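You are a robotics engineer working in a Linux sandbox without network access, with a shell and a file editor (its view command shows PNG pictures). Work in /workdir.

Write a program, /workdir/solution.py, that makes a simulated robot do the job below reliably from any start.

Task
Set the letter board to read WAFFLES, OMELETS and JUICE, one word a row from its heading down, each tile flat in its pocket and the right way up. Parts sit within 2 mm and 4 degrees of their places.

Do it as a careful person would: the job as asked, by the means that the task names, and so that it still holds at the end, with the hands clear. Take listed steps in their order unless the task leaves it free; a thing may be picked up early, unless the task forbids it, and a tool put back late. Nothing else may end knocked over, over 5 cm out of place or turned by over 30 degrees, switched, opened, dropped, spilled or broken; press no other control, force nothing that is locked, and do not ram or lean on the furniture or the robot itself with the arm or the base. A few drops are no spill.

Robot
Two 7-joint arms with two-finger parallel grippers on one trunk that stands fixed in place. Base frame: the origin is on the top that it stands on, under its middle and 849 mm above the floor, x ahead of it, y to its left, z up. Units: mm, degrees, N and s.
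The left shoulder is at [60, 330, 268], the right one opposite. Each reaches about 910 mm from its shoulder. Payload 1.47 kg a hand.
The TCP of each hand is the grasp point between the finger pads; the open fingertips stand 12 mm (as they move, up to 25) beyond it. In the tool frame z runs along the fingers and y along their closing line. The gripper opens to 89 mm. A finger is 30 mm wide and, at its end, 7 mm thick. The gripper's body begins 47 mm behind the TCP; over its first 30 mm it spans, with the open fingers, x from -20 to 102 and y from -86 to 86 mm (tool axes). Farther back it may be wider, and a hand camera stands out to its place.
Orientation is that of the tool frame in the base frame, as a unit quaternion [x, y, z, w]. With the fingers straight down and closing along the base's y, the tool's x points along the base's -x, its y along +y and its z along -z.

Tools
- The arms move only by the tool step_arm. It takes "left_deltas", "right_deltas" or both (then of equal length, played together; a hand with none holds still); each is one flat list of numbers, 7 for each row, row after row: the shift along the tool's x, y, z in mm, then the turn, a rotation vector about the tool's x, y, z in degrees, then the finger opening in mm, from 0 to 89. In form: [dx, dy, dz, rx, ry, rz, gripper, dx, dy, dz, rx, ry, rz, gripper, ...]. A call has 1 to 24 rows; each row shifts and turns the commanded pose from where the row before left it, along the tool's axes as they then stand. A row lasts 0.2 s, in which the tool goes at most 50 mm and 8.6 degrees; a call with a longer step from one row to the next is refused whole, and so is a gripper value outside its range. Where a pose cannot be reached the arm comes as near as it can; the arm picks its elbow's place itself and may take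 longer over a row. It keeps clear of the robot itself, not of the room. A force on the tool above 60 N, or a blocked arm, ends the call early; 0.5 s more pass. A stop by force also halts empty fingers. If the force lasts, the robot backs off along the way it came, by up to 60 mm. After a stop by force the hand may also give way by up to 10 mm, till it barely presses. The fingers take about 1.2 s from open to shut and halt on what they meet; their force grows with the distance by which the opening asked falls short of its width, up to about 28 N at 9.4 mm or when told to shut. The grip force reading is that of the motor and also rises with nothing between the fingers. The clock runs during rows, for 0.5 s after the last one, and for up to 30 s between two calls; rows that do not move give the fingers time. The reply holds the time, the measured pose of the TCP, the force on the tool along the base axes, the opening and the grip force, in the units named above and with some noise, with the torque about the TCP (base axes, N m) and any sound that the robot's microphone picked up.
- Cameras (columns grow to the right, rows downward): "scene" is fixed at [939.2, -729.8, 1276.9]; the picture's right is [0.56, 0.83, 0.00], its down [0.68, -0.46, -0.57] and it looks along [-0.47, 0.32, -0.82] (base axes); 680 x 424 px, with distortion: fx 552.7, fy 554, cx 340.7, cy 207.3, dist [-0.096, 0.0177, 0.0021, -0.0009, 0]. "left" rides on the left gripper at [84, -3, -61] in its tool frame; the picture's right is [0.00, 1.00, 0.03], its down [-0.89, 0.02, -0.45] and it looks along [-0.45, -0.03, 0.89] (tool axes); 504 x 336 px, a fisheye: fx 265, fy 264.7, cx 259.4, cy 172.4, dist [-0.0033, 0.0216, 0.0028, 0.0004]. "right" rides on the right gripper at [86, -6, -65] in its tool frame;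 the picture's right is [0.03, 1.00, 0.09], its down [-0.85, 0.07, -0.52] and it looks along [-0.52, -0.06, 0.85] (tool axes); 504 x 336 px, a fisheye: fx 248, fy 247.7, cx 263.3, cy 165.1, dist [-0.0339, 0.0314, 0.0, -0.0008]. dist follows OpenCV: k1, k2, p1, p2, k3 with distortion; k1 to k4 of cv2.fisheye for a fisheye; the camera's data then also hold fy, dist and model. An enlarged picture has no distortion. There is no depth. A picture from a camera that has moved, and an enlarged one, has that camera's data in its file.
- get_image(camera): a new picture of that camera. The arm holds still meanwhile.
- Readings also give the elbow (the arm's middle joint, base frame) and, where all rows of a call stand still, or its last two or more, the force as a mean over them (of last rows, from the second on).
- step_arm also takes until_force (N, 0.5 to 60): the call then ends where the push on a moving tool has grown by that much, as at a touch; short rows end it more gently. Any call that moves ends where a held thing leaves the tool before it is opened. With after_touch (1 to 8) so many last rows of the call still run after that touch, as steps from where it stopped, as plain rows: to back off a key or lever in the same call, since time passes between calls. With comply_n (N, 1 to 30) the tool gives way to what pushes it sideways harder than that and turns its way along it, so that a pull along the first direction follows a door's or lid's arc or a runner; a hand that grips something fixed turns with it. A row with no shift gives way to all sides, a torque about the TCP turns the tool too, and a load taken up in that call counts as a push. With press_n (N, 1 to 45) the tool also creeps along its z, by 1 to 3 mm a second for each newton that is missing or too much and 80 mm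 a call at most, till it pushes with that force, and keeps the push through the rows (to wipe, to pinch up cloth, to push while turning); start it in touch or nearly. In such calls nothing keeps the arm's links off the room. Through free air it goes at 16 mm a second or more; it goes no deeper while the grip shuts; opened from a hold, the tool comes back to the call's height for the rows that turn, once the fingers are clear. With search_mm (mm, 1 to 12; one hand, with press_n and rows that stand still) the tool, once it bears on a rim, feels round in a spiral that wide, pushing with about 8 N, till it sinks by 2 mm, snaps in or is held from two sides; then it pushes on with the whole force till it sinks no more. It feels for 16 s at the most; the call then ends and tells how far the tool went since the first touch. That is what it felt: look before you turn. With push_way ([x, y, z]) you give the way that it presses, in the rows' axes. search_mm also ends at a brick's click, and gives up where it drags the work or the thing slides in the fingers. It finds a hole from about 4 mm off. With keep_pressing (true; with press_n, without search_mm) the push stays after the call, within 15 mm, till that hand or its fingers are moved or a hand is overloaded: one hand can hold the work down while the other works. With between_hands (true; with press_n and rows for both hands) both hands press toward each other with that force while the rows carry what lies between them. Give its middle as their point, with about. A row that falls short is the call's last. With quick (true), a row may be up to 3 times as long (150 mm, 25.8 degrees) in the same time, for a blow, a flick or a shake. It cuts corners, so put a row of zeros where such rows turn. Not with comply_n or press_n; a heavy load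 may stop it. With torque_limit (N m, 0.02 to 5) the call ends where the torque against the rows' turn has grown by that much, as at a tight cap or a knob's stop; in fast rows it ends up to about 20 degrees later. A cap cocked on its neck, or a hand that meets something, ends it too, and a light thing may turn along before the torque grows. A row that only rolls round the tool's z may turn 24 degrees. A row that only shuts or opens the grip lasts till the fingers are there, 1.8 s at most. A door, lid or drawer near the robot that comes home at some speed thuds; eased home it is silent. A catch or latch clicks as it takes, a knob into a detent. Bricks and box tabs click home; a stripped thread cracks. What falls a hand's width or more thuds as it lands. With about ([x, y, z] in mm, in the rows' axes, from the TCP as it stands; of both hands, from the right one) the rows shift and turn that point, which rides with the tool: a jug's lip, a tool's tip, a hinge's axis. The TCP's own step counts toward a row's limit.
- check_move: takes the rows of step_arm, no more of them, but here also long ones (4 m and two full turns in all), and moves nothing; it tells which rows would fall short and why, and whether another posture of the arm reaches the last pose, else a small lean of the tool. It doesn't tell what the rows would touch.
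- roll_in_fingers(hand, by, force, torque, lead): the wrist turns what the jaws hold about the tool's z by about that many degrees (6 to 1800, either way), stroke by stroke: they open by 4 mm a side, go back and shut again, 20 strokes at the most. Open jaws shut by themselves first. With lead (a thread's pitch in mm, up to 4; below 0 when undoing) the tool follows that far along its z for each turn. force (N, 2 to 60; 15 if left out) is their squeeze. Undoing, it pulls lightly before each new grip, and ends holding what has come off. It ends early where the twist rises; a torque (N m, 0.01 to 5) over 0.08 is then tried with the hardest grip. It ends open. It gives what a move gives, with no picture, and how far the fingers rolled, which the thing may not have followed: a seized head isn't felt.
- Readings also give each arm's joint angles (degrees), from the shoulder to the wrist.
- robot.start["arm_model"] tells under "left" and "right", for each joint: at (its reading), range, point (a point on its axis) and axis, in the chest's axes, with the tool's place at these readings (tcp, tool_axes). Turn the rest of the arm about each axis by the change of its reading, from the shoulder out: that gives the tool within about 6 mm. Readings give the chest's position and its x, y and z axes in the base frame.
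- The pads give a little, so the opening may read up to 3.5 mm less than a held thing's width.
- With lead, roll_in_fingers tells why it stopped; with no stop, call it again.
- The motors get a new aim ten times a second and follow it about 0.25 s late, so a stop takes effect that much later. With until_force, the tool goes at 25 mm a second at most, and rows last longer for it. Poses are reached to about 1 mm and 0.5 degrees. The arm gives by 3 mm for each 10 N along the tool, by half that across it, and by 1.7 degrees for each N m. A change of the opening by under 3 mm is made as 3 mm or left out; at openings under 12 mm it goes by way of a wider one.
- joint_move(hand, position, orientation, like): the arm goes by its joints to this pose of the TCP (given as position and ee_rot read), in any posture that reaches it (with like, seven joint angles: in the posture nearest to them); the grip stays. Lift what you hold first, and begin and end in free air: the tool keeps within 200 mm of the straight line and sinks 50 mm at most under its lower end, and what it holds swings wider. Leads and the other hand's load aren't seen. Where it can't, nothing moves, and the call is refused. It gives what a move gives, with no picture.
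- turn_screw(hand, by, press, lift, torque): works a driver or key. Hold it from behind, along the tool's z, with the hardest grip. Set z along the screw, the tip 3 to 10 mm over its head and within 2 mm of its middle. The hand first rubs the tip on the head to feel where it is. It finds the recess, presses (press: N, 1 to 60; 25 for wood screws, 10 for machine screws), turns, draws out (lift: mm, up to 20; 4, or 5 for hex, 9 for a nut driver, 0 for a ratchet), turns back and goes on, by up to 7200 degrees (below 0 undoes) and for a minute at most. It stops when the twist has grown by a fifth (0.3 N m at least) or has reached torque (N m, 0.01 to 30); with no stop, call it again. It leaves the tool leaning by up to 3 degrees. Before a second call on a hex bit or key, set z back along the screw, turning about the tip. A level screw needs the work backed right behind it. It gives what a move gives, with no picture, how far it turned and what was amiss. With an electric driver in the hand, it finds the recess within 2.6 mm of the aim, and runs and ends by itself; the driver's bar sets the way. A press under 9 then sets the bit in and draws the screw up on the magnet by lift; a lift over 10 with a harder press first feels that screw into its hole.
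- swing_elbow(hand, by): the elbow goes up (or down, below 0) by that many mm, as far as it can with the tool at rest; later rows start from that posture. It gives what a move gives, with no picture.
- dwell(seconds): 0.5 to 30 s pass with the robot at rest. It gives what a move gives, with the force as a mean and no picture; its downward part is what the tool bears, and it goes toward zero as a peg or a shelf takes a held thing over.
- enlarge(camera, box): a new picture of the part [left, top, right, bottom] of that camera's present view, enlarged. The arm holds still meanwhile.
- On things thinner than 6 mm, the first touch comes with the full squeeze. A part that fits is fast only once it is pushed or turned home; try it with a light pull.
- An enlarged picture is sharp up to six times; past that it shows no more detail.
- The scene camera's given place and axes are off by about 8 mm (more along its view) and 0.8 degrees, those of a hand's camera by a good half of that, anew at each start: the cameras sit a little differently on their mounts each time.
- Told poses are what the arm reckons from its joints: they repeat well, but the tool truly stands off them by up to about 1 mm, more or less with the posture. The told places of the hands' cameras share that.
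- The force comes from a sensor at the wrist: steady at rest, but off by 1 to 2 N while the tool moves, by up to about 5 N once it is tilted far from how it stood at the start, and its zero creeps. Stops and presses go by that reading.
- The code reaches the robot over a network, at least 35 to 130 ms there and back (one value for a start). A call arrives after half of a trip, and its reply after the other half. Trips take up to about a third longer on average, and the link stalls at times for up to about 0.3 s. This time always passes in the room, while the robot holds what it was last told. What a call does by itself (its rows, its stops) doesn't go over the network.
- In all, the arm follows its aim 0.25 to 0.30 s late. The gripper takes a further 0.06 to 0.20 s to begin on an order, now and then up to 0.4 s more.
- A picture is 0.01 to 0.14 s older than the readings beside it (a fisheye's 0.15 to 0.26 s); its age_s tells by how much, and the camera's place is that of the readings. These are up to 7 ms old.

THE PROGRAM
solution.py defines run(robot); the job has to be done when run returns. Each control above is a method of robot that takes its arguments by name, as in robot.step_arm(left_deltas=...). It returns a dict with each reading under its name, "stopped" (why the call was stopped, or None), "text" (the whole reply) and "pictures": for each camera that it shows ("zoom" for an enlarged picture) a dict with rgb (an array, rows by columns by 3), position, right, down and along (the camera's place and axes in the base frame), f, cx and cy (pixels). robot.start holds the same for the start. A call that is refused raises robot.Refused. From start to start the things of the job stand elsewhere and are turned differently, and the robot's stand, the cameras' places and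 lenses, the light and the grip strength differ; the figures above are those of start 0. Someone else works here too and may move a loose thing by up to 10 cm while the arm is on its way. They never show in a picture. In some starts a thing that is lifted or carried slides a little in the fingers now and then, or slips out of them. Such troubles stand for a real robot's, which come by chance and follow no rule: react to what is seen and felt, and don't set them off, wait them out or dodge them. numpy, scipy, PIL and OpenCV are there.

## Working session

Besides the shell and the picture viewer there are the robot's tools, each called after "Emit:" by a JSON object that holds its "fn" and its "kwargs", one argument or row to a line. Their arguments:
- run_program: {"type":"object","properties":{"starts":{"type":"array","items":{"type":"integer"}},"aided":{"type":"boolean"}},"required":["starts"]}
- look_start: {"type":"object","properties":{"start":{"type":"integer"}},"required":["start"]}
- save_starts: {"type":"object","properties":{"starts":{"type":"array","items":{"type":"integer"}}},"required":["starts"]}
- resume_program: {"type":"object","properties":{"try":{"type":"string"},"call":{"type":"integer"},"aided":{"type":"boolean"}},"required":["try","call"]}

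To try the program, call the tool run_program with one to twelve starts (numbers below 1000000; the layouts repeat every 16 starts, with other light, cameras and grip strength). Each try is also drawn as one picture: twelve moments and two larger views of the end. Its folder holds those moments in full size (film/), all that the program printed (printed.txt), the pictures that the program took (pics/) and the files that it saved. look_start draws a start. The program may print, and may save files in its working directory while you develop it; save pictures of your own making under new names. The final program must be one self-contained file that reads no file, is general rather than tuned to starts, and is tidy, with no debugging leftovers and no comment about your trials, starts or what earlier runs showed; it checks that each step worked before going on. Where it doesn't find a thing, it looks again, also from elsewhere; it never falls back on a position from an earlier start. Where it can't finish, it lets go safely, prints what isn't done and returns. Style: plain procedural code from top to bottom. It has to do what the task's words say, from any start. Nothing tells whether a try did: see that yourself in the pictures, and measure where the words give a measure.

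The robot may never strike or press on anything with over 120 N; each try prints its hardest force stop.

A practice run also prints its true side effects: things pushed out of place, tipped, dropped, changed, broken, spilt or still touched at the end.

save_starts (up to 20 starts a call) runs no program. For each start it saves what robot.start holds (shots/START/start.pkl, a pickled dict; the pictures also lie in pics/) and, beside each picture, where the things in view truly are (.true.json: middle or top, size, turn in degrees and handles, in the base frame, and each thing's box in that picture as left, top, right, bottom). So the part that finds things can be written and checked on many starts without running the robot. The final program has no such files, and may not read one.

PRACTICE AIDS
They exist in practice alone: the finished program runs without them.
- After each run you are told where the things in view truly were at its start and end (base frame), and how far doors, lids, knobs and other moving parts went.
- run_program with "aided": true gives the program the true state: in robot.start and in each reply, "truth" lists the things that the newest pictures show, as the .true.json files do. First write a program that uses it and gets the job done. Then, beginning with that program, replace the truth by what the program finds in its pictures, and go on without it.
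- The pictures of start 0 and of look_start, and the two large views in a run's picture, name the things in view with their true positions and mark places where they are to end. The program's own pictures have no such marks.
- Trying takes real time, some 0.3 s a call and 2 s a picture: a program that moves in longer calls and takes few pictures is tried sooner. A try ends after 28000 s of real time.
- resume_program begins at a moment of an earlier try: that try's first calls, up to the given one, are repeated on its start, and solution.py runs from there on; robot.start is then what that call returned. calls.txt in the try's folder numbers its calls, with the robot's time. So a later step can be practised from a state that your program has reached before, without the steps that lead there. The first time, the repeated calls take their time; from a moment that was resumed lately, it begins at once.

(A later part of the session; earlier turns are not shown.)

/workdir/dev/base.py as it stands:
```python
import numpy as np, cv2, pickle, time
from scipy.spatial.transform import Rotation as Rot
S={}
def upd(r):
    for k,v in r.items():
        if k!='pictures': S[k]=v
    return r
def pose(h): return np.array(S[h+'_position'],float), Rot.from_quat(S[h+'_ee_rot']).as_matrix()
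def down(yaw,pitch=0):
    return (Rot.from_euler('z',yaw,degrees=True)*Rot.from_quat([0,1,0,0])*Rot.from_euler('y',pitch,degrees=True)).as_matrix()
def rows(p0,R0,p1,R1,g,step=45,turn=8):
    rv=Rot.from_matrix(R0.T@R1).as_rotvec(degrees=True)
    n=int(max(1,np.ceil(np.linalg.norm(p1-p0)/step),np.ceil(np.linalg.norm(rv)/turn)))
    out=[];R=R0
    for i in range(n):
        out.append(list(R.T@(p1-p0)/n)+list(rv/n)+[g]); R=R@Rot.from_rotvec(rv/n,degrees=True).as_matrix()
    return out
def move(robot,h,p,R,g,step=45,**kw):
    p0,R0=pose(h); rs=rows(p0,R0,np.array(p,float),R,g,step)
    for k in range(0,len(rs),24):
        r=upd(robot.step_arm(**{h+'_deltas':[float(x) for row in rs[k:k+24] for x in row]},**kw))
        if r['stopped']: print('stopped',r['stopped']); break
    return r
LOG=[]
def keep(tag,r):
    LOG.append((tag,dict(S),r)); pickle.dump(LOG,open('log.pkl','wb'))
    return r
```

View /workdir/dev/m1.png

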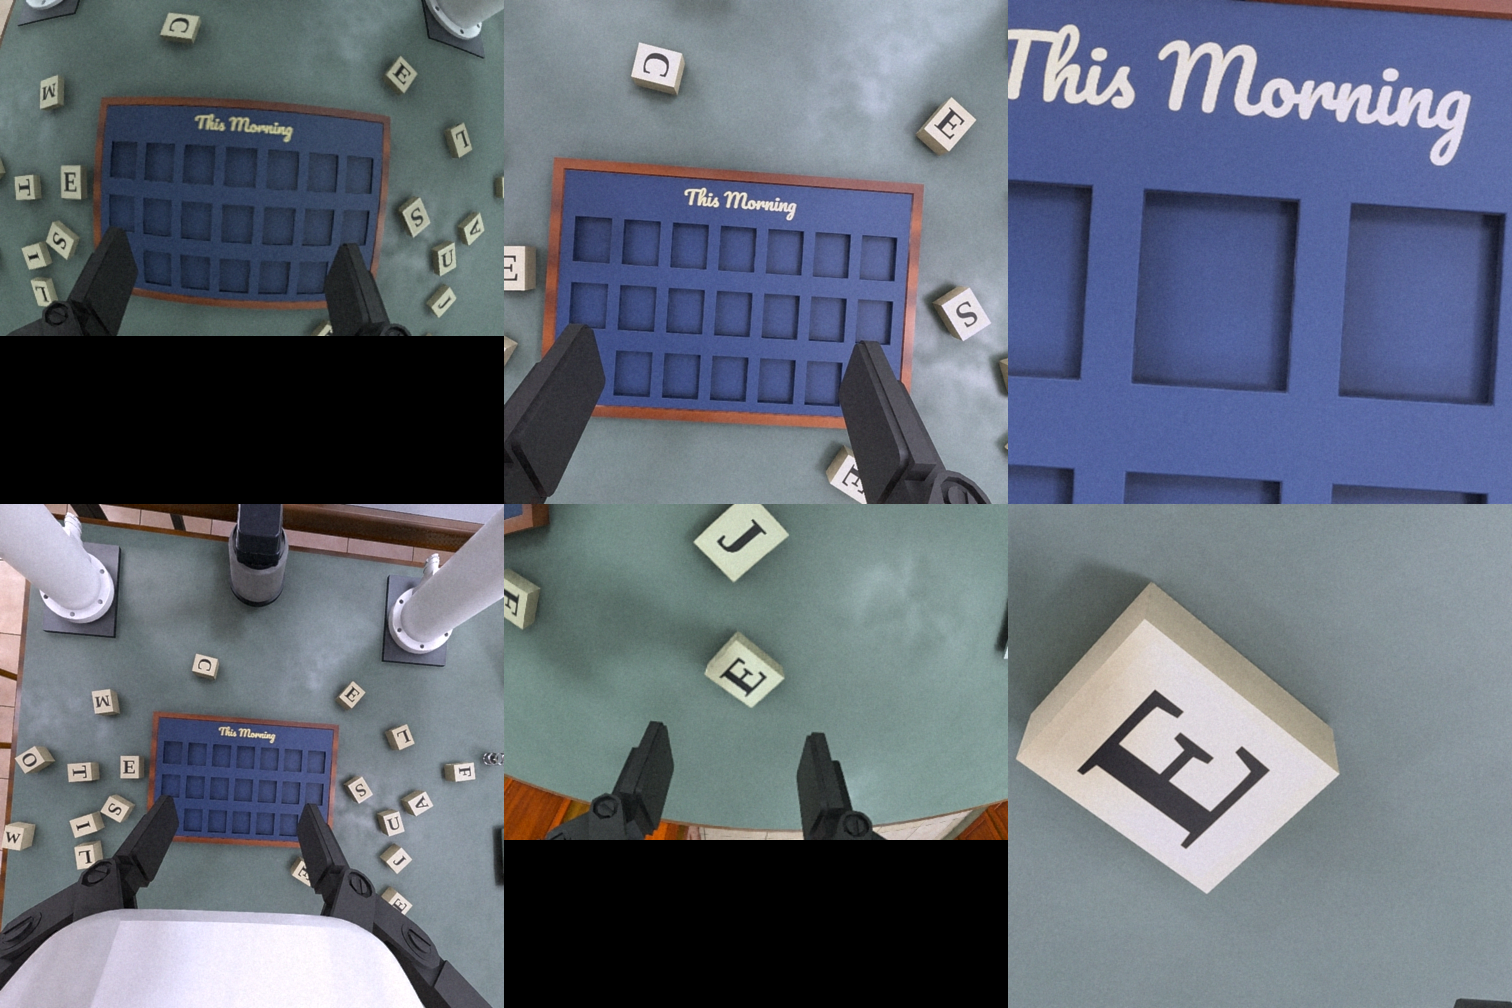

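View /workdir/dev/m.png

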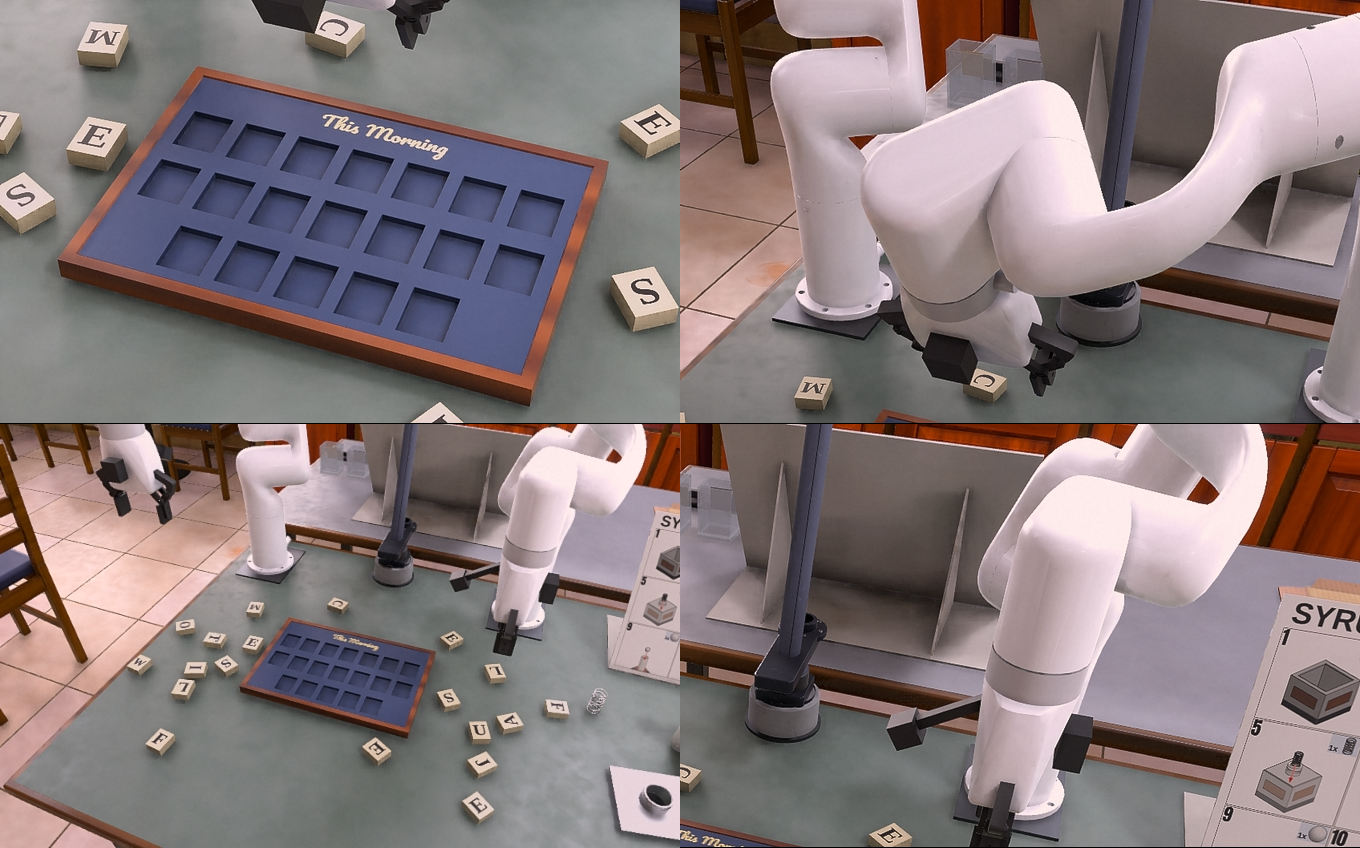

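```bash
cd /workdir; cat >> dev/base.py <<'E'
def fk(h,q):
    m=S['arm_model'][h]; R=np.eye(3); t=np.array([0,0,268.]); P=[];A=[]
    for a,p,d in zip(m['axis'],m['point'],np.radians(np.array(q)-m['at'])):
        a=np.array(a);p=np.array(p)
        P.append(R@p+t);A.append(R@a)
        Q=cv2.Rodrigues(a/np.linalg.norm(a)*d)[0]
        t=t+R@(p-Q@p);R=R@Q
    return R@m['tcp']+t,R@np.array(m['tool_axes']).T,np.array(P),np.array(A)
def ik(h,p,R,q):
    q=np.array(q,float)
    for i in range(60):
        t,Q,P,A=fk(h,q)
        e=np.r_[(p-t)/200,Rot.from_matrix(R@Q.T).as_rotvec(),-np.radians(q[2])]
        J=np.vstack([np.cross(A,t-P).T/200,A.T,np.eye(7)[2]])
        d=np.degrees(np.linalg.solve(J.T@J+1e-3*np.eye(7),J.T@e))
        q+=d*min(1,25/np.abs(d).max())
        if np.abs(e).max()<1e-3: break
    q[6]=(q[6]+180)%360-180
    return q
def jm(robot,h,p,R):
    q=ik(h,np.array(p,float),R,[0,0,0,120,0,60,0])
    r=upd(robot.joint_move(hand=h,position=[float(x) for x in p],orientation=[float(x) for x in Rot.from_matrix(R).as_quat()],like=[float(x) for x in q]))
    print('jm',np.round(q),S[h+'_joint angles'],r['stopped']); return r
def show(tag,h='left'): print(tag,S['time'],S[h+'_position'],S[h+'_ee_rot'],S[h+'_joint angles'],S[h+'_elbow'],S[h+'_ft_force'],S[h+'_gripper_width'],S[h+'_grip_force'],S['stopped'])
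E
cat dev/base.py > solution.py; cat >> solution.py <<'E'
def run(robot):
    upd(robot.start)
    jm(robot,'right',[250,-400,300],down(180)); show('r','right')
    jm(robot,'left',[400,200,200],down(180)); show('l')
    for p,y in [([400,-100,80],90),([620,100,80],170),([300,450,80],250),([260,200,80],280),([400,0,80],180),([600,50,60],90)]:
        move(robot,'left',p,down(y),89); show(str((p,y)))
    for i in range(2):
        upd(robot.step_arm(left_deltas=[0,0,0,0,0,0,89])); show('still')
    for d in [0.3,0.3,0.3,0.3,-0.3,-0.3,-0.3,-0.3,2,-2]:
        upd(robot.step_arm(left_deltas=[d,d,0,0,0,0,89])); show('small %g'%d)
    for g in [89,70,60,50,45,40,35,28,0]:
        move(robot,'left',[600,50,28],down(90),g)
        upd(robot.step_arm(left_deltas=[0,0,0,0,0,0,g]*3)); show('pre')
        r=upd(robot.step_arm(left_deltas=[0,0,1.2,0,0,0,g]*24,until_force=4)); show('touch %g'%g)
        if g==89: print(r['text'])
        upd(robot.dwell(seconds=0.5)); show('dwell')
        upd(robot.step_arm(left_deltas=[0,0,1,0,0,0,g]+[0,0,0,0,0,0,g]*2)); show('+1')
        upd(robot.step_arm(left_deltas=[0,0,-10,0,0,0,g])); show('-10')
    move(robot,'left',[600,50,150],down(90),55)
    base=np.array([60,330,0.])
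    for cam in [0,45,90,135,165,-45,-90,-135,-165]:
        # cam: direction of the camera from radially outward
        jm(robot,'left',[320,330,120],down(180+cam))
        p0,R0=pose('left')
        for lean in ([0,15,25] if abs(cam)<=90 else [0,-15,-30,-45]):
            R1=down(180+cam,-lean)
            if lean: print('toolz',np.round(R1[:,2],2),'cam',np.round(R1[:,0],2))
            p1=np.array([320,330,25.])
            rs=list(R0.T@(p1-p0))+list(Rot.from_matrix(R0.T@R1).as_rotvec(degrees=True))+[55]
            for k in range(18): rs+=list(R1.T@[-10,0,0])+[0,0,0,55]
            t=time.time()
            print(cam,lean,robot.check_move(left_deltas=[float(x) for x in rs])['text'],round(time.time()-t,1))
E
```

```text
(no output)
```

Emit:
{"fn": "run_program", "kwargs": {
  "starts": [3]
}}

```text
start 3: the program ran to its end; ended at 138 s after 115 calls; force stops 0; side effects: none; picture: runs/005_start3/film.png
truly, at the start (base frame, mm): letter board middle [399.0, 1.0, 6.0], turned 90.0 degrees; letter tile middle [526.0, -408.0, 4.0], turned 83.0 degrees; letter tile middle [422.0, 348.0, 4.0], turned -146.0 degrees; letter tile middle [683.0, -245.0, 4.0], turned 83.0 degrees; letter tile middle [354.0, 433.0, 4.0], turned 11.0 degrees; letter tile middle [294.0, 304.0, 4.0], turned -64.0 degrees; letter tile middle [386.0, -211.0, 4.0], turned 93.0 degrees; letter tile middle [402.0, 227.0, 4.0], turned -54.0 degrees; letter tile middle [384.0, -387.0, 4.0], turned -144.0 degrees; letter tile middle [269.0, -266.0, 4.0], turned -78.0 degrees; letter tile middle [622.0, 320.0, 4.0], turned 142.0 degrees; letter tile middle [555.0, -280.0, 4.0], turned -79.0 degrees; letter tile middle [220.0, 198.0, 4.0], turned 53.0 degrees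; letter tile middle [401.0, -299.0, 4.0], turned 8.0 degrees; letter tile middle [465.0, -232.0, 4.0], turned -27.0 degrees; letter tile middle [535.0, 313.0, 4.0], turned 46.0 degrees
truly, at the end (base frame, mm): letter board middle [399.0, 1.0, 6.0], turned 90.0 degrees; letter tile middle [526.0, -408.0, 4.0], turned 83.0 degrees; letter tile middle [422.0, 348.0, 4.0], turned -146.0 degrees; letter tile middle [683.0, -245.0, 4.0], turned 83.0 degrees; letter tile middle [354.0, 433.0, 4.0], turned 11.0 degrees; letter tile middle [294.0, 304.0, 4.0], turned -64.0 degrees; letter tile middle [386.0, -211.0, 4.0], turned 93.0 degrees; letter tile middle [402.0, 227.0, 4.0], turned -54.0 degrees; letter tile middle [384.0, -387.0, 4.0], turned -144.0 degrees; letter tile middle [269.0, -266.0, 4.0], turned -78.0 degrees; letter tile middle [622.0, 320.0, 4.0], turned 142.0 degrees; letter tile middle [555.0, -280.0, 4.0], turned -79.0 degrees; letter tile middle [220.0, 198.0, 4.0], turned 53.0 degrees; letter tile middle [401.0, -299.0, 4.0], turned 8.0 degrees; letter tile middle [465.0, -232.0, 4.0], turned -27.0 degrees; letter tile middle [535.0, 313.0, 4.0], turned 46.0 degrees
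 14, 15, 16, 17, 18, 19 (row 12: joint 4 at its end (1 is at the shoulder); short by 12.0 mm and 0.0 degrees; no clear posture reaches the last pose from here) 0.3
toolz [ 0.    0.42 -0.91] cam [-0.   -0.91 -0.42]
-90 25 left hand would fall short: row 12, 13, 14, 15, 16, 17, 18, 19 (row 12: the arm would meet the robot's body; short by 9.0 mm and 0.0 degrees; no clear posture reaches the last pose from here) 0.3
jm [   0.  -34.   -0.  167.    0.   48. -135.] [0.1, -34.3, -0.2, 166.6, -0.1, 47.7, -135.0] None
-135 0 left hand would fall short: row 10, 11, 12, 13, 14, 15, 16, 17, 18, 19 (row 10: joint 4 at its end (1 is at the shoulder); short by 10.0 mm and 0.0 degrees; no clear posture reaches the last pose from here) 0.3
toolz [-0.18 -0.18 -0.97] cam [-0.68 -0.68  0.26]
-135 -15 left hand would fall short: row 15, 16, 17, 18, 19 (row 15: the arm would meet the robot's body; short by 8.0 mm and 0.0 degrees; no clear posture reaches the last pose from here) 0.3
toolz [-0.35 -0.35 -0.87] cam [-0.61 -0.61  0.5 ]
-135 -30 left hand would fall short: row 16, 17, 18, 19 (row 16: the arm would meet the robot's body; short by 6.0 mm and 0.0 degrees; no clear posture reaches the last pose from here) 0.3
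toolz [-0.5  -0.5  -0.71] cam [-0.5  -0.5   0.71]
-135 -45 left hand would fall short: row 16, 17, 18, 19 (row 16: the arm would meet the robot's body; short by 8.0 mm and 0.0 degrees; no clear posture reaches the last pose from here) 0.3
jm [   0.  -34.   -0.  167.    0.   48. -165.] [2.3, -34.3, -2.6, 166.6, -1.8, 47.7, -163.8] None
-165 0 left hand would fall short: row 10, 11, 12, 13, 14, 15, 16, 17, 18, 19 (row 10: joint 4 at its end (1 is at the shoulder); short by 10.0 mm and 0.0 degrees; no clear posture reaches the last pose from here) 0.3
toolz [-0.25 -0.07 -0.97] cam [-0.93 -0.25  0.26]
-165 -15 left hand would fall short: row 12, 13, 14, 15, 16, 17, 18, 19 (row 12: the arm would meet the robot's body; short by 5.0 mm and 0.0 degrees; no clear posture reaches the last pose from here) 0.3
toolz [-0.48 -0.13 -0.87] cam [-0.84 -0.22  0.5 ]
-165 -30 left hand would fall short: row 15, 16, 17, 18, 19 (row 15: the arm would meet the robot's body; short by 6.0 mm and 0.0 degrees; no clear posture reaches the last pose from here) 0.3
toolz [-0.68 -0.18 -0.71] cam [-0.68 -0.18  0.71]
-165 -45 left hand would fall short: row 18, 19 (row 18: the arm would meet the robot's body; short by 10.0 mm and 0.0 degrees; no clear posture reaches the last pose from here) 0.3
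```

```bash
cd /workdir; grep -v -E "^(left|right|chest|jm|toolz|pre)" runs/005_start3/printed.txt | sed -E 's/left hand would fall short: row [0-9, ]+//; s/\(1 is at the shoulder\)//; s/reaches the last pose from here//' | cut -c1-230
```

```text
r 3.3 [249.7, -400.3, 299.4] [1.0, -0.002, -0.001, -0.001] [-19.4, -56.8, -0.5, 147.3, -0.4, 89.5, -19.5] [-144.0, -259.0, 473.0] [0.3, 0.4, -0.3] 88.7 0.1 None
l 7.3 [399.9, 200.0, 199.6] [1.0, -0.001, 0.002, -0.001] [20.2, -18.7, 0.8, 140.7, 0.1, 57.8, 20.8] [17.9, 345.0, 562.0] [0.0, 0.0, 0.1] 88.7 0.1 None
([400, -100, 80], 90) 10.4 [400.1, -100.8, 81.0] [-0.707, 0.708, 0.002, -0.003] [36.9, 26.4, 16.2, 108.4, -9.4, 46.8, -32.2] [190.8, 213.0, 507.9] [0.1, 0.3, -0.1] 88.7 0.1 None
([620, 100, 80], 170) 13.2 [618.9, 101.6, 80.7] [0.996, -0.085, -0.001, -0.001] [25.1, 35.0, -3.4, 93.1, 2.4, 52.0, 11.0] [253.0, 243.0, 478.2] [0.5, -0.1, -0.1] 88.7 0.1 None
([300, 450, 80], 250) 16.2 [300.3, 450.6, 77.1] [0.82, 0.572, 0.001, 0.002] [-3.1, -26.0, -28.2, 167.6, -19.5, 37.2, 56.8] [-27.9, 350.0, 552.0] [0.2, -0.2, 0.0] 88.7 0.0 None
([260, 200, 80], 280) 18.3 [260.8, 198.9, 79.7] [0.642, 0.767, 0.001, 0.0] [24.4, -32.7, 11.5, 173.1, 9.5, 39.5, 126.9] [-48.9, 368.1, 542.1] [0.0, 0.1, -0.1] 88.7 0.0 None
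([400, 0, 80], 180) 21.6 [400.9, 0.1, 81.1] [1.0, 0.0, -0.002, 0.001] [31.2, 13.8, 13.0, 126.5, -4.5, 40.2, 47.3] [156.0, 257.9, 539.9] [0.3, 0.1, 0.0] 88.7 0.1 None
([600, 50, 60], 90) 24.6 [599.5, 50.4, 60.8] [0.707, -0.707, 0.001, -0.004] [12.0, 38.9, 19.1, 92.6, -15.8, 50.8, -52.8] [274.0, 266.8, 465.0] [-0.2, -0.2, -0.1] 88.7 0.2 None
still 25.4 [599.2, 50.9, 60.6] [0.708, -0.706, 0.001, -0.004] [12.0, 38.8, 19.0, 92.8, -15.8, 50.7, -52.6] [274.0, 266.8, 465.0] [-0.1, -0.1, -0.2] 88.7 0.1 None
still 26.2 [599.3, 50.9, 60.6] [0.708, -0.706, 0.001, -0.004] [12.0, 38.8, 19.0, 92.8, -15.8, 50.7, -52.6] [274.0, 266.8, 465.0] [0.0, 0.0, -0.2] 88.7 0.2 None
small 0.3 27.1 [599.3, 50.9, 60.6] [0.708, -0.706, 0.001, -0.004] [12.0, 38.8, 19.0, 92.8, -15.8, 50.7, -52.6] [274.0, 266.8, 465.0] [0.0, -0.1, -0.1] 88.7 0.2 None
small 0.3 27.9 [598.4, 49.6, 60.5] [0.708, -0.706, 0.001, -0.004] [12.2, 38.9, 19.0, 92.8, -15.9, 50.7, -52.5] [273.8, 265.8, 465.0] [0.3, -0.1, -0.1] 88.7 0.0 None
small 0.3 28.8 [598.4, 49.7, 60.5] [0.708, -0.706, 0.001, -0.004] [12.2, 38.9, 19.0, 92.8, -15.9, 50.7, -52.5] [273.8, 265.8, 465.0] [0.2, 0.0, -0.1] 88.7 0.1 None
small 0.3 29.6 [598.4, 49.7, 60.5] [0.708, -0.706, 0.001, -0.004] [12.2, 38.9, 19.0, 92.8, -15.9, 50.7, -52.5] [273.8, 265.8, 465.0] [0.1, 0.1, 0.0] 88.7 0.0 None
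small -0.3 30.5 [598.4, 49.7, 60.5] [0.708, -0.706, 0.001, -0.004] [12.2, 38.9, 19.0, 92.8, -15.9, 50.7, -52.5] [273.8, 265.8, 465.0] [0.3, 0.2, -0.1] 88.7 0.0 None
small -0.3 31.3 [598.4, 49.7, 60.5] [0.708, -0.706, 0.001, -0.004] [12.2, 38.9, 19.0, 92.8, -15.9, 50.7, -52.5] [273.8, 265.8, 465.0] [0.2, -0.1, -0.1] 88.7 0.0 None
small -0.3 32.1 [599.6, 50.2, 60.6] [0.708, -0.706, 0.001, -0.004] [12.1, 39.0, 19.0, 92.6, -15.9, 50.8, -52.6] [273.8, 265.8, 465.0] [0.1, 0.0, -0.1] 88.7 0.0 None
small -0.3 33.0 [599.3, 51.1, 60.1] [0.708, -0.706, 0.001, -0.004] [12.0, 38.9, 19.0, 92.8, -15.8, 50.7, -52.6] [273.9, 266.9, 464.9] [0.1, 0.0, -0.2] 88.7 0.1 None
small 2 33.8 [597.9, 48.3, 60.5] [0.708, -0.706, 0.001, -0.004] [12.3, 38.9, 19.0, 92.8, -15.9, 50.7, -52.3] [273.9, 265.9, 464.9] [0.1, 0.0, -0.1] 88.7 0.2 None
small -2 34.6 [599.8, 50.5, 60.5] [0.708, -0.706, 0.001, -0.004] [12.1, 39.0, 19.0, 92.6, -15.9, 50.8, -52.6] [274.1, 267.3, 465.1] [0.0, -0.1, -0.2] 88.7 0.0 None
touch 89 41.5 [599.6, 49.9, 7.5] [-0.707, 0.708, -0.002, -0.002] [12.7, 44.6, 17.8, 92.7, -17.2, 45.3, -52.3] [292.2, 261.0, 442.0] [0.1, 0.0, 0.5] 88.7 0.1 stopped in row 20 (left hand): the force on the tool changed by as much a
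time: 41.5
stopped in row 20 (left hand): the force on the tool changed by as much as was asked; the commanded pose now lies on the row's line, as far along as the tool got
dwell 42.6 [599.7, 49.9, 7.5] [-0.707, 0.708, -0.002, -0.002] [12.6, 44.6, 17.8, 92.7, -17.2, 45.3, -52.3] [292.0, 261.7, 442.0] [0.2, 0.0, 0.3] 88.7 0.8 None
+1 43.9 [599.7, 49.8, 7.4] [-0.707, 0.708, -0.001, -0.001] [12.7, 44.6, 17.8, 92.6, -17.2, 45.4, -52.3] [291.9, 261.0, 441.0] [-0.6, 0.3, 2.6] 88.7 0.2 None
-10 44.9 [599.0, 50.2, 16.2] [-0.707, 0.708, -0.001, -0.002] [12.4, 43.6, 18.1, 92.9, -16.9, 46.2, -52.5] [289.1, 262.9, 446.1] [0.2, 0.2, 0.0] 88.7 0.0 None
touch 70 50.8 [600.9, 50.1, 14.0] [-0.707, 0.708, -0.001, -0.001] [12.5, 44.1, 18.0, 92.3, -17.0, 46.2, -52.5] [290.9, 262.0, 443.8] [-0.3, -0.1, 0.5] 70.0 0.0 stopped in row 16 (left hand): the force on the tool changed by as muc
dwell 51.9 [601.0, 50.0, 14.0] [-0.707, 0.708, -0.002, -0.002] [12.5, 44.1, 18.0, 92.3, -17.0, 46.2, -52.5] [290.9, 262.0, 443.8] [0.0, 0.2, 0.7] 70.0 0.0 None
+1 53.1 [601.2, 49.9, 14.0] [-0.707, 0.708, -0.001, -0.001] [12.5, 44.1, 18.0, 92.3, -17.0, 46.2, -52.5] [290.9, 262.0, 443.8] [-0.4, 0.2, 2.4] 70.0 0.0 None
-10 54.1 [600.5, 50.2, 22.7] [-0.707, 0.708, -0.001, -0.002] [12.3, 43.1, 18.3, 92.5, -16.6, 47.1, -52.7] [287.9, 264.0, 448.1] [0.0, 0.0, -0.1] 70.0 0.1 None
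touch 60 60.1 [600.3, 49.2, 16.2] [-0.707, 0.708, 0.0, 0.0] [12.7, 43.8, 18.0, 92.3, -17.1, 46.6, -52.3] [290.0, 261.9, 445.1] [-0.3, 0.0, 0.6] 60.0 0.1 stopped in row 14 (left hand): the force on the tool changed by as much as wa
dwell 61.2 [600.0, 50.3, 16.3] [-0.707, 0.708, 0.0, 0.0] [12.6, 43.7, 18.0, 92.5, -17.1, 46.6, -52.4] [289.1, 262.0, 444.9] [0.0, -0.2, 0.2] 60.0 0.0 None
+1 62.4 [600.3, 50.1, 16.2] [-0.707, 0.708, 0.0, 0.0] [12.6, 43.8, 18.0, 92.4, -17.1, 46.5, -52.4] [289.1, 262.0, 444.9] [0.1, 0.0, 2.0] 60.0 0.1 None
-10 63.2 [599.9, 50.4, 24.9] [-0.707, 0.708, 0.001, 0.0] [12.5, 42.9, 18.2, 92.4, -16.8, 47.6, -52.5] [287.3, 263.1, 449.0] [0.3, 0.1, -0.2] 60.0 0.1 None
touch 50 69.0 [600.6, 48.9, 18.2] [-0.707, 0.708, 0.001, -0.001] [12.7, 43.8, 18.0, 92.1, -17.0, 46.9, -52.3] [289.0, 261.9, 445.0] [0.0, 0.0, 0.8] 50.0 0.0 stopped in row 13 (left hand): the force on the tool changed by as much a
dwell 70.1 [600.4, 49.6, 18.2] [-0.707, 0.708, 0.001, 0.0] [12.7, 43.6, 18.0, 92.3, -17.0, 46.9, -52.3] [289.0, 261.9, 446.0] [0.1, -0.1, 0.1] 50.0 0.1 None
+1 71.3 [600.7, 49.4, 18.1] [-0.707, 0.708, 0.0, 0.0] [12.7, 43.7, 18.0, 92.3, -17.0, 46.8, -52.4] [289.1, 261.8, 444.9] [0.4, -0.1, 2.3] 50.0 0.1 None
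-10 72.1 [599.4, 50.0, 26.7] [-0.707, 0.708, 0.001, 0.0] [12.5, 42.7, 18.3, 92.4, -16.7, 47.8, -52.5] [286.1, 263.1, 450.0] [0.0, -0.1, -0.3] 50.0 0.1 None
touch 45 77.7 [601.4, 49.3, 18.8] [-0.707, 0.708, 0.0, 0.0] [12.7, 43.7, 18.0, 92.0, -17.0, 47.0, -52.4] [289.0, 262.1, 445.1] [0.0, 0.3, 0.4] 44.9 0.1 stopped in row 11 (left hand): the force on the tool changed by as much as was
dwell 78.8 [601.3, 49.1, 18.8] [-0.707, 0.708, 0.0, 0.0] [12.7, 43.7, 18.0, 92.0, -17.0, 47.0, -52.4] [289.0, 262.1, 445.1] [-0.2, 0.1, 0.4] 44.9 0.0 None
+1 80.0 [601.5, 49.1, 18.8] [-0.707, 0.708, 0.0, 0.0] [12.7, 43.8, 18.0, 92.0, -17.0, 47.0, -52.4] [289.0, 262.1, 445.1] [-0.2, 0.3, 2.6] 45.2 0.4 None
-10 80.8 [600.8, 49.7, 27.4] [-0.707, 0.708, 0.001, -0.001] [12.5, 42.7, 18.3, 92.2, -16.7, 47.9, -52.6] [285.9, 263.0, 449.1] [-0.1, 0.3, -0.5] 44.9 0.1 None
touch 40 86.2 [600.2, 49.3, 19.6] [0.708, -0.706, 0.002, -0.003] [12.8, 43.3, 17.9, 92.6, -17.3, 46.5, -51.8] [288.0, 262.0, 447.0] [-0.2, 0.3, 0.6] 40.0 0.7 stopped in row 11 (left hand): the force on the tool changed by as much 
dwell 87.3 [600.3, 49.3, 19.6] [0.708, -0.706, 0.001, -0.004] [12.9, 43.3, 17.8, 92.6, -17.3, 46.5, -51.8] [288.2, 261.1, 446.9] [-0.1, 0.0, 0.2] 40.0 0.4 None
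+1 88.5 [600.4, 49.3, 19.5] [0.708, -0.706, 0.002, -0.003] [12.8, 43.4, 17.9, 92.6, -17.2, 46.5, -51.9] [288.1, 261.9, 446.9] [-0.3, 0.5, 2.4] 40.0 0.9 None
-10 89.5 [599.4, 49.8, 28.8] [0.708, -0.706, 0.001, -0.004] [12.6, 42.1, 18.1, 93.0, -17.0, 47.3, -51.9] [284.0, 262.8, 452.0] [-0.2, 0.0, -0.3] 40.0 0.0 None
touch 35 94.7 [600.9, 49.8, 19.8] [0.708, -0.706, -0.001, 0.001] [12.6, 43.5, 18.1, 92.2, -16.9, 47.0, -52.2] [289.2, 262.0, 445.9] [-0.1, 0.3, 0.7] 34.9 0.1 stopped in row 10 (left hand): the force on the tool changed by as much 
dwell 95.8 [600.9, 49.7, 19.8] [0.708, -0.706, 0.0, 0.0] [12.6, 43.5, 18.0, 92.2, -16.9, 47.0, -52.2] [289.2, 262.0, 445.9] [0.0, 0.0, 0.2] 34.9 0.1 None
+1 97.0 [601.1, 49.6, 19.8] [0.708, -0.706, 0.0, 0.0] [12.6, 43.6, 18.0, 92.1, -16.9, 47.0, -52.2] [289.2, 262.0, 445.9] [0.0, 0.1, 2.3] 34.9 0.3 None
-10 98.0 [600.7, 49.8, 28.8] [0.708, -0.706, 0.0, 0.0] [12.4, 42.6, 18.3, 92.2, -16.6, 48.0, -52.4] [285.9, 263.0, 450.0] [0.1, 0.3, -0.1] 34.9 0.0 None
touch 28 103.1 [599.8, 49.7, 20.2] [0.708, -0.706, -0.001, 0.001] [12.6, 43.3, 18.1, 92.5, -16.9, 47.0, -52.2] [288.0, 262.0, 447.1] [-0.4, 0.3, 0.6] 27.5 0.0 stopped in row 10 (left hand): the force on the tool changed by as much
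dwell 104.2 [599.9, 49.5, 20.2] [0.708, -0.706, 0.0, 0.0] [12.6, 43.3, 18.1, 92.5, -16.9, 47.0, -52.1] [288.0, 262.0, 447.1] [-0.1, 0.2, 0.3] 28.1 0.0 None
+1 105.6 [600.0, 49.5, 20.2] [0.708, -0.706, 0.0, 0.0] [12.6, 43.3, 18.1, 92.4, -16.9, 46.9, -52.1] [288.0, 262.0, 447.1] [0.0, 0.2, 2.1] 28.1 0.5 None
-10 106.5 [599.5, 50.9, 29.0] [0.708, -0.706, -0.001, 0.001] [12.3, 42.3, 18.4, 92.6, -16.6, 47.9, -52.4] [285.1, 264.1, 451.1] [0.1, 0.0, -0.1] 28.1 0.1 None
touch 0 111.8 [600.6, 48.6, 19.7] [-0.705, 0.709, 0.001, -0.001] [12.7, 43.6, 18.2, 92.1, -17.0, 47.1, -52.5] [288.8, 262.1, 446.1] [0.2, 0.2, 0.5] 0.0 20.7 stopped in row 11 (left hand): the force on the tool changed by as much a
dwell 112.9 [600.6, 48.5, 19.7] [-0.705, 0.709, 0.0, 0.0] [12.7, 43.6, 18.2, 92.1, -17.0, 47.1, -52.5] [288.8, 262.1, 446.1] [0.3, 0.1, 0.2] 0.0 20.3 None
+1 114.1 [600.4, 48.9, 19.7] [-0.705, 0.71, 0.0, 0.0] [12.6, 43.6, 18.2, 92.2, -17.1, 46.9, -52.6] [288.8, 262.1, 446.1] [0.4, -1.1, 2.2] 0.0 20.4 None
-10 114.9 [599.8, 49.7, 28.1] [-0.705, 0.709, 0.001, -0.001] [12.4, 42.5, 18.4, 92.4, -16.7, 47.9, -52.7] [285.9, 263.8, 449.9] [-0.1, 0.2, -0.3] 0.0 19.9 None
0 0 (row 10: joint 4 at its end ; short by 10.0 mm and 0.0 degrees; no clear posture ) 0.3
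0 15 (row 16: the arm would meet the robot's body; short by 5.0 mm and 0.0 degrees; no clear posture ) 0.3
0 25 (row 18: joint 4 at its end ; short by 7.0 mm and 0.0 degrees; no clear posture ) 0.3
45 0 (row 10: joint 4 at its end ; short by 10.0 mm and 0.0 degrees; no clear posture ) 0.3
45 15 (row 15: the arm would meet the robot's body; short by 8.0 mm and 0.0 degrees; no clear posture ) 0.3
45 25 (row 16: joint 4 at its end ; short by 5.0 mm and 0.0 degrees; no clear posture ) 0.3
90 0 (row 10: joint 4 at its end ; short by 10.0 mm and 0.0 degrees; no clear posture ) 0.3
90 15 (row 11: the arm would meet the robot's body; short by 5.0 mm and 0.0 degrees; no clear posture ) 0.3
90 25 (row 12: the arm would meet the robot's body; short by 10.0 mm and 0.0 degrees; no clear posture ) 0.3
135 0 (row 9: the arm would meet the robot's body; short by 10.0 mm and 0.0 degrees; no clear posture ) 0.4
135 -15 (row 14: joint 4, 7 at its end ; short by 12.0 mm and 0.0 degrees; no clear posture ) 0.3
135 -30 (row 16: the arm would meet the robot's body; short by 6.0 mm and 0.0 degrees; no clear posture ) 0.3
135 -45 (row 16: the arm would meet the robot's body; short by 6.0 mm and 0.0 degrees; no clear posture ) 0.3
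165 0 (row 7: joint 4 at its end ; short by 9.0 mm and 0.0 degrees; no clear posture ) 0.2
165 -15 (row 12: the arm would meet the robot's body; short by 6.0 mm and 0.0 degrees; no clear posture ) 0.3
165 -30 (row 15: the arm would meet the robot's body; short by 6.0 mm and 0.0 degrees; no clear posture ) 0.2
165 -45 (row 18: the arm would meet the robot's body; short by 10.0 mm and 0.0 degrees; no clear posture ) 0.3
-45 0 (row 10: joint 4 at its end ; short by 10.0 mm and 0.0 degrees; no clear posture ) 0.6
-45 15 (row 15: the arm would meet the robot's body; short by 10.0 mm and 0.0 degrees; no clear posture ) 0.3
-45 25 (row 16: joint 4 at its end ; short by 6.0 mm and 0.0 degrees; no clear posture ) 0.3
-90 0 (row 10: joint 4 at its end ; short by 10.0 mm and 0.0 degrees; no clear posture ) 0.2
-90 15 (row 12: joint 4 at its end ; short by 12.0 mm and 0.0 degrees; no clear posture ) 0.3
-90 25 (row 12: the arm would meet the robot's body; short by 9.0 mm and 0.0 degrees; no clear posture ) 0.3
-135 0 (row 10: joint 4 at its end ; short by 10.0 mm and 0.0 degrees; no clear posture ) 0.3
-135 -15 (row 15: the arm would meet the robot's body; short by 8.0 mm and 0.0 degrees; no clear posture ) 0.3
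-135 -30 (row 16: the arm would meet the robot's body; short by 6.0 mm and 0.0 degrees; no clear posture ) 0.3
-135 -45 (row 16: the arm would meet the robot's body; short by 8.0 mm and 0.0 degrees; no clear posture ) 0.3
-165 0 (row 10: joint 4 at its end ; short by 10.0 mm and 0.0 degrees; no clear posture ) 0.3
-165 -15 (row 12: the arm would meet the robot's body; short by 5.0 mm and 0.0 degrees; no clear posture ) 0.3
-165 -30 (row 15: the arm would meet the robot's body; short by 6.0 mm and 0.0 degrees; no clear posture ) 0.3
-165 -45 (row 18: the arm would meet the robot's body; short by 10.0 mm and 0.0 degrees; no clear posture ) 0.3
```

```bash
cd /workdir; cat >> dev/base.py <<'E'
def proj(pic,X):
    X=np.atleast_2d(X)-pic['position']; c=np.stack([X@pic['right'],X@pic['down'],X@pic['along']],-1)
    if pic.get('model')=='fisheye':
        r=np.hypot(c[:,0],c[:,1])+1e-9; th=np.arctan2(r,c[:,2]); k=pic['dist']
        s=th*(1+k[0]*th**2+k[1]*th**4+k[2]*th**6+k[3]*th**8)/r
    else: s=1/c[:,2]
    return np.stack([pic['cx']+pic['f']*c[:,0]*s,pic['cy']+pic.get('fy',pic['f'])*c[:,1]*s],-1)
def cam_now(robot,h):
    p=dict(robot.start['pictures'][h]); R0=Rot.from_quat(robot.start[h+'_ee_rot']).as_matrix(); t,R=pose(h); Q=R@R0.T
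    p['position']=t+Q@(p['position']-robot.start[h+'_position'])
    for k in('right','down','along'): p[k]=Q@p[k]
    return p
def zoom(robot,h,X,tag):
    u=proj(cam_now(robot,h),X); lo=np.clip(u.min(0),0,[503,335]);hi=np.clip(u.max(0),0,[504,336])
    r=robot.enlarge(camera=h,box=[int(lo[0]),int(lo[1]),int(hi[0]),int(hi[1])]); r['box']=(lo,hi); r['hand']=h
    LOG.append((tag,dict(S),r)); return r
E
cat dev/base.py > solution.py; cat >> solution.py <<'E'
def run(robot):
    upd(robot.start)
    T=robot.start['truth']; b=T[0]; c=np.array(b['centre']); Rb=Rot.from_euler('z',b['yaw'],degrees=True).as_matrix()
    C=np.array([c+Rb@[i*b['size'][0]*.5,j*b['size'][1]*.5,0] for i in(-1,1) for j in(-1,1)])
    for h,o,s in(('left','right',1),('right','left',-1)):
        jm(robot,o,[260,-s*380,320],down(180))
        for k,(yaw,pitch,d) in enumerate([(180,25,240),(90,10,230),(270,10,230),(180,0,180),(135,0,150),(225,30,160)]):
            R=down(yaw-s*30,pitch); p=c-R@(np.array([90,0,-63])+d*np.array([-.42,0,.9]))
            if k==0: jm(robot,h,p,R)
            else: move(robot,h,p,R,89)
            upd(robot.dwell(seconds=0.6)); zoom(robot,h,C,'board')
        for k,t in enumerate(T[1:]):
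            x=np.array(t['centre']); r=np.hypot(x[0]-60,x[1]-s*330)
            if x[1]*s>0 and r>200 and x[0]<600:
                az=np.degrees(np.arctan2(x[1]-s*330,x[0]-60))
                R=down(180+az,-10); p=x-R@(np.array([90,0,-63])+190*np.array([-.2,0,.98]))
                R=down(180+az+80,15); p=x-R@(np.array([90,0,-63])+190*np.array([-.26,0,.96]))
                move(robot,h,p,R,89); upd(robot.dwell(seconds=0.6))
                zoom(robot,h,x+[[35,0,0],[-35,0,0],[0,35,0],[0,-35,0]],'tile%d'%k)
        p,R=pose(h); move(robot,h,[p[0],p[1],250],R,89)
    pickle.dump((T,LOG),open('log.pkl','wb'))
E
```

```text
(no output)
```

Emit:
{"fn": "run_program", "kwargs": {
  "starts": [3,8,11],
  "aided": true
}}

```text
start 3: the program crashed; ended at 88 s after 66 calls; force stops 0; side effects: none; picture: runs/006_start3/film.png
truly, at the start (base frame, mm): letter board middle [399.0, 1.0, 6.0], turned 90.0 degrees; letter tile middle [526.0, -408.0, 4.0], turned 83.0 degrees; letter tile middle [422.0, 348.0, 4.0], turned -146.0 degrees; letter tile middle [683.0, -245.0, 4.0], turned 83.0 degrees; letter tile middle [354.0, 433.0, 4.0], turned 11.0 degrees; letter tile middle [294.0, 304.0, 4.0], turned -64.0 degrees; letter tile middle [386.0, -211.0, 4.0], turned 93.0 degrees; letter tile middle [402.0, 227.0, 4.0], turned -54.0 degrees; letter tile middle [384.0, -387.0, 4.0], turned -144.0 degrees; letter tile middle [269.0, -266.0, 4.0], turned -78.0 degrees; letter tile middle [622.0, 320.0, 4.0], turned 142.0 degrees; letter tile middle [555.0, -280.0, 4.0], turned -79.0 degrees; letter tile middle [220.0, 198.0, 4.0], turned 53.0 degrees; letter tile middle [401.0, -299.0, 4.0], turned 8.0 degrees; letter tile middle [465.0, -232.0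, 4.0], turned -27.0 degrees; letter tile middle [535.0, 313.0, 4.0], turned 46.0 degrees
truly, at the end (base frame, mm): letter board middle [399.0, 1.0, 6.0], turned 90.0 degrees; letter tile middle [526.0, -408.0, 4.0], turned 83.0 degrees; letter tile middle [422.0, 348.0, 4.0], turned -146.0 degrees; letter tile middle [683.0, -245.0, 4.0], turned 83.0 degrees; letter tile middle [354.0, 433.0, 4.0], turned 11.0 degrees; letter tile middle [294.0, 304.0, 4.0], turned -64.0 degrees; letter tile middle [386.0, -211.0, 4.0], turned 93.0 degrees; letter tile middle [402.0, 227.0, 4.0], turned -54.0 degrees; letter tile middle [384.0, -387.0, 4.0], turned -144.0 degrees; letter tile middle [269.0, -266.0, 4.0], turned -78.0 degrees; letter tile middle [622.0, 320.0, 4.0], turned 142.0 degrees; letter tile middle [555.0, -280.0, 4.0], turned -79.0 degrees; letter tile middle [220.0, 198.0, 4.0], turned 53.0 degrees; letter tile middle [401.0, -299.0, 4.0], turned 8.0 degrees; letter tile middle [465.0, -232.0, 4.0], turned -27.0 degrees; letter tile middle [535.0, 313.0, 4.0], turned 46.0 degrees
jm [-14. -55.   0. 143.   0.  92. -14.] [-13.6, -55.2, -0.5, 143.4, -0.1, 91.7, -13.7] None
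jm [ 46. -14.  -0. 155. -24.  16.  38.] [45.5, -14.4, 0.4, 155.3, -24.8, 16.6, 38.3] None
jm [-14. -55.   0. 143.   0.  92. -14.] [-13.4, -55.1, -0.2, 143.3, -0.4, 91.8, -13.4] None
jm [ 46. -14.  -0. 155. -25.  16.  38.] [44.1, -14.0, 2.1, 155.0, -23.4, 16.4, 37.7] None
Traceback (most recent call last):
  File "solution.py", line 86, in run
    zoom(robot,h,x+[[35,0,0],[-35,0,0],[0,35,0],[0,-35,0]],'tile%d'%k)
    ~~~~^^^^^^^^^^^^^^^^^^^^^^^^^^^^^^^^^^^^^^^^^^^^^^^^^^^^^^^^^^^^^^
  File "solution.py", line 66, in zoom
    r=robot.enlarge(camera=h,box=[int(lo[0]),int(lo[1]),int(hi[0]),int(hi[1])]); r['box']=(lo,hi); r['hand']=h
Refused: the box must be [left, top, right, bottom]

start 8: the program ran to its end; ended at 97 s after 70 calls; force stops 0; side effects: none; picture: runs/006_start8/film.png
truly, at the start (base frame, mm): letter board middle [369.0, 31.0, 6.0], turned -99.0 degrees; letter tile middle [341.0, 295.0, 5.0], turned -175.0 degrees; letter tile middle [202.0, -408.0, 5.0], turned 179.0 degrees; letter tile middle [219.0, 401.0, 5.0], turned -17.0 degrees; letter tile middle [288.0, -273.0, 5.0], turned 159.0 degrees; letter tile middle [628.0, 295.0, 5.0], turned 58.0 degrees; letter tile middle [175.0, -151.0, 5.0], turned -82.0 degrees; letter tile middle [420.0, 261.0, 5.0], turned 70.0 degrees; letter tile middle [376.0, 405.0, 5.0], turned 172.0 degrees; letter tile middle [214.0, -293.0, 5.0], turned 54.0 degrees; letter tile middle [604.0, 161.0, 5.0], turned 167.0 degrees; letter tile middle [459.0, 375.0, 5.0], turned -33.0 degrees; letter tile middle [231.0, -226.0, 5.0], turned -24.0 degrees; letter tile middle [465.0, 309.0, 5.0], turned 79.0 degrees; letter tile middle [563.0, -211.0, 5.0], turned -104.0 degrees; letter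 tile middle [442.0, -257.0, 5.0], turned 73.0 degrees
truly, at the end (base frame, mm): letter board middle [369.0, 31.0, 6.0], turned -99.0 degrees; letter tile middle [341.0, 295.0, 5.0], turned -175.0 degrees; letter tile middle [202.0, -408.0, 5.0], turned 179.0 degrees; letter tile middle [219.0, 401.0, 5.0], turned -17.0 degrees; letter tile middle [288.0, -273.0, 5.0], turned 159.0 degrees; letter tile middle [628.0, 295.0, 5.0], turned 58.0 degrees; letter tile middle [175.0, -151.0, 5.0], turned -82.0 degrees; letter tile middle [420.0, 261.0, 5.0], turned 70.0 degrees; letter tile middle [376.0, 405.0, 5.0], turned 172.0 degrees; letter tile middle [214.0, -293.0, 5.0], turned 54.0 degrees; letter tile middle [604.0, 161.0, 5.0], turned 167.0 degrees; letter tile middle [459.0, 375.0, 5.0], turned -33.0 degrees; letter tile middle [231.0, -226.0, 5.0], turned -24.0 degrees; letter tile middle [465.0, 309.0, 5.0], turned 79.0 degrees; letter tile middle [563.0, -211.0, 5.0], turned -104.0 degrees; letter tile middle [442.0, -257.0, 5.0], turned 73.0 degrees
jm [-14. -55.   0. 143.   0.  92. -14.] [-13.4, -55.0, -0.3, 143.3, -0.2, 91.7, -13.6] None
jm [ 46. -24.  -0. 163. -23.  18.  37.] [44.2, -24.0, 2.3, 163.7, -20.5, 17.1, 34.8] None
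jm [-14. -55.   0. 143.  -0.  92. -14.] [-13.3, -55.0, -0.7, 143.3, -0.4, 91.7, -13.6] None
jm [ 52. -13.  -0. 153. -30.  19.  49.] [49.8, -12.9, 2.9, 153.2, -29.2, 18.9, 48.9] None

start 11: the program ran to its end; ended at 107 s after 79 calls; force stops 0; side effects: none; picture: runs/006_start11/film.png
truly, at the start (base frame, mm): letter board middle [346.0, 30.0, 0.0], turned 96.0 degrees; letter tile middle [157.0, 86.0, -2.0], turned 139.0 degrees; letter tile middle [601.0, -273.0, -2.0], turned -119.0 degrees; letter tile middle [326.0, 247.0, -2.0], turned -66.0 degrees; letter tile middle [567.0, 112.0, -2.0], turned 157.0 degrees; letter tile middle [443.0, -197.0, -2.0], turned 178.0 degrees; letter tile middle [167.0, 202.0, -2.0], turned -161.0 degrees; letter tile middle [245.0, 240.0, -2.0], turned 156.0 degrees; letter tile middle [362.0, 340.0, -2.0], turned -43.0 degrees; letter tile middle [534.0, -241.0, -2.0], turned -118.0 degrees; letter tile middle [477.0, -260.0, -2.0], turned -166.0 degrees; letter tile middle [184.0, -101.0, -2.0], turned -175.0 degrees; letter tile middle [485.0, 404.0, -2.0], turned 63.0 degrees; letter tile middle [365.0, -205.0, -2.0], turned 110.0 degrees; letter tile middle [520.0, -171.0, -2.0], turned -3.0 degrees; letter tile middle [556.0, 320.0, -2.0], turned 50.0 degrees
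truly, at the end (base frame, mm): letter board middle [346.0, 30.0, 0.0], turned 96.0 degrees; letter tile middle [157.0, 86.0, -2.0], turned 139.0 degrees; letter tile middle [601.0, -273.0, -2.0], turned -119.0 degrees; letter tile middle [326.0, 247.0, -2.0], turned -66.0 degrees; letter tile middle [567.0, 112.0, -2.0], turned 157.0 degrees; letter tile middle [443.0, -197.0, -2.0], turned 178.0 degrees; letter tile middle [167.0, 202.0, -2.0], turned -161.0 degrees; letter tile middle [245.0, 240.0, -2.0], turned 156.0 degrees; letter tile middle [362.0, 340.0, -2.0], turned -43.0 degrees; letter tile middle [534.0, -241.0, -2.0], turned -118.0 degrees; letter tile middle [477.0, -260.0, -2.0], turned -166.0 degrees; letter tile middle [184.0, -101.0, -2.0], turned -175.0 degrees; letter tile middle [485.0, 404.0, -2.0], turned 63.0 degrees; letter tile middle [365.0, -205.0, -2.0], turned 110.0 degrees; letter tile middle [520.0, -171.0, -2.0], turned -3.0 degrees; letter tile middle [556.0, 320.0, -2.0], turned 50.0 degrees
jm [-14. -55.   0. 143.  -0.  92. -14.] [-13.5, -55.0, -0.4, 143.4, -0.3, 91.6, -13.6] None
jm [ 49. -26.   0. 166. -26.  18.  43.] [49.1, -26.0, 0.1, 165.7, -25.9, 18.5, 42.1] None
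jm [-14. -55.   0. 143.   0.  92. -14.] [-13.2, -55.1, -0.5, 143.3, -0.4, 91.7, -13.5] None
jm [ 55. -15.   0. 156. -33.  19.  54.] [53.1, -14.7, 2.4, 155.5, -31.5, 19.4, 53.5] None
```

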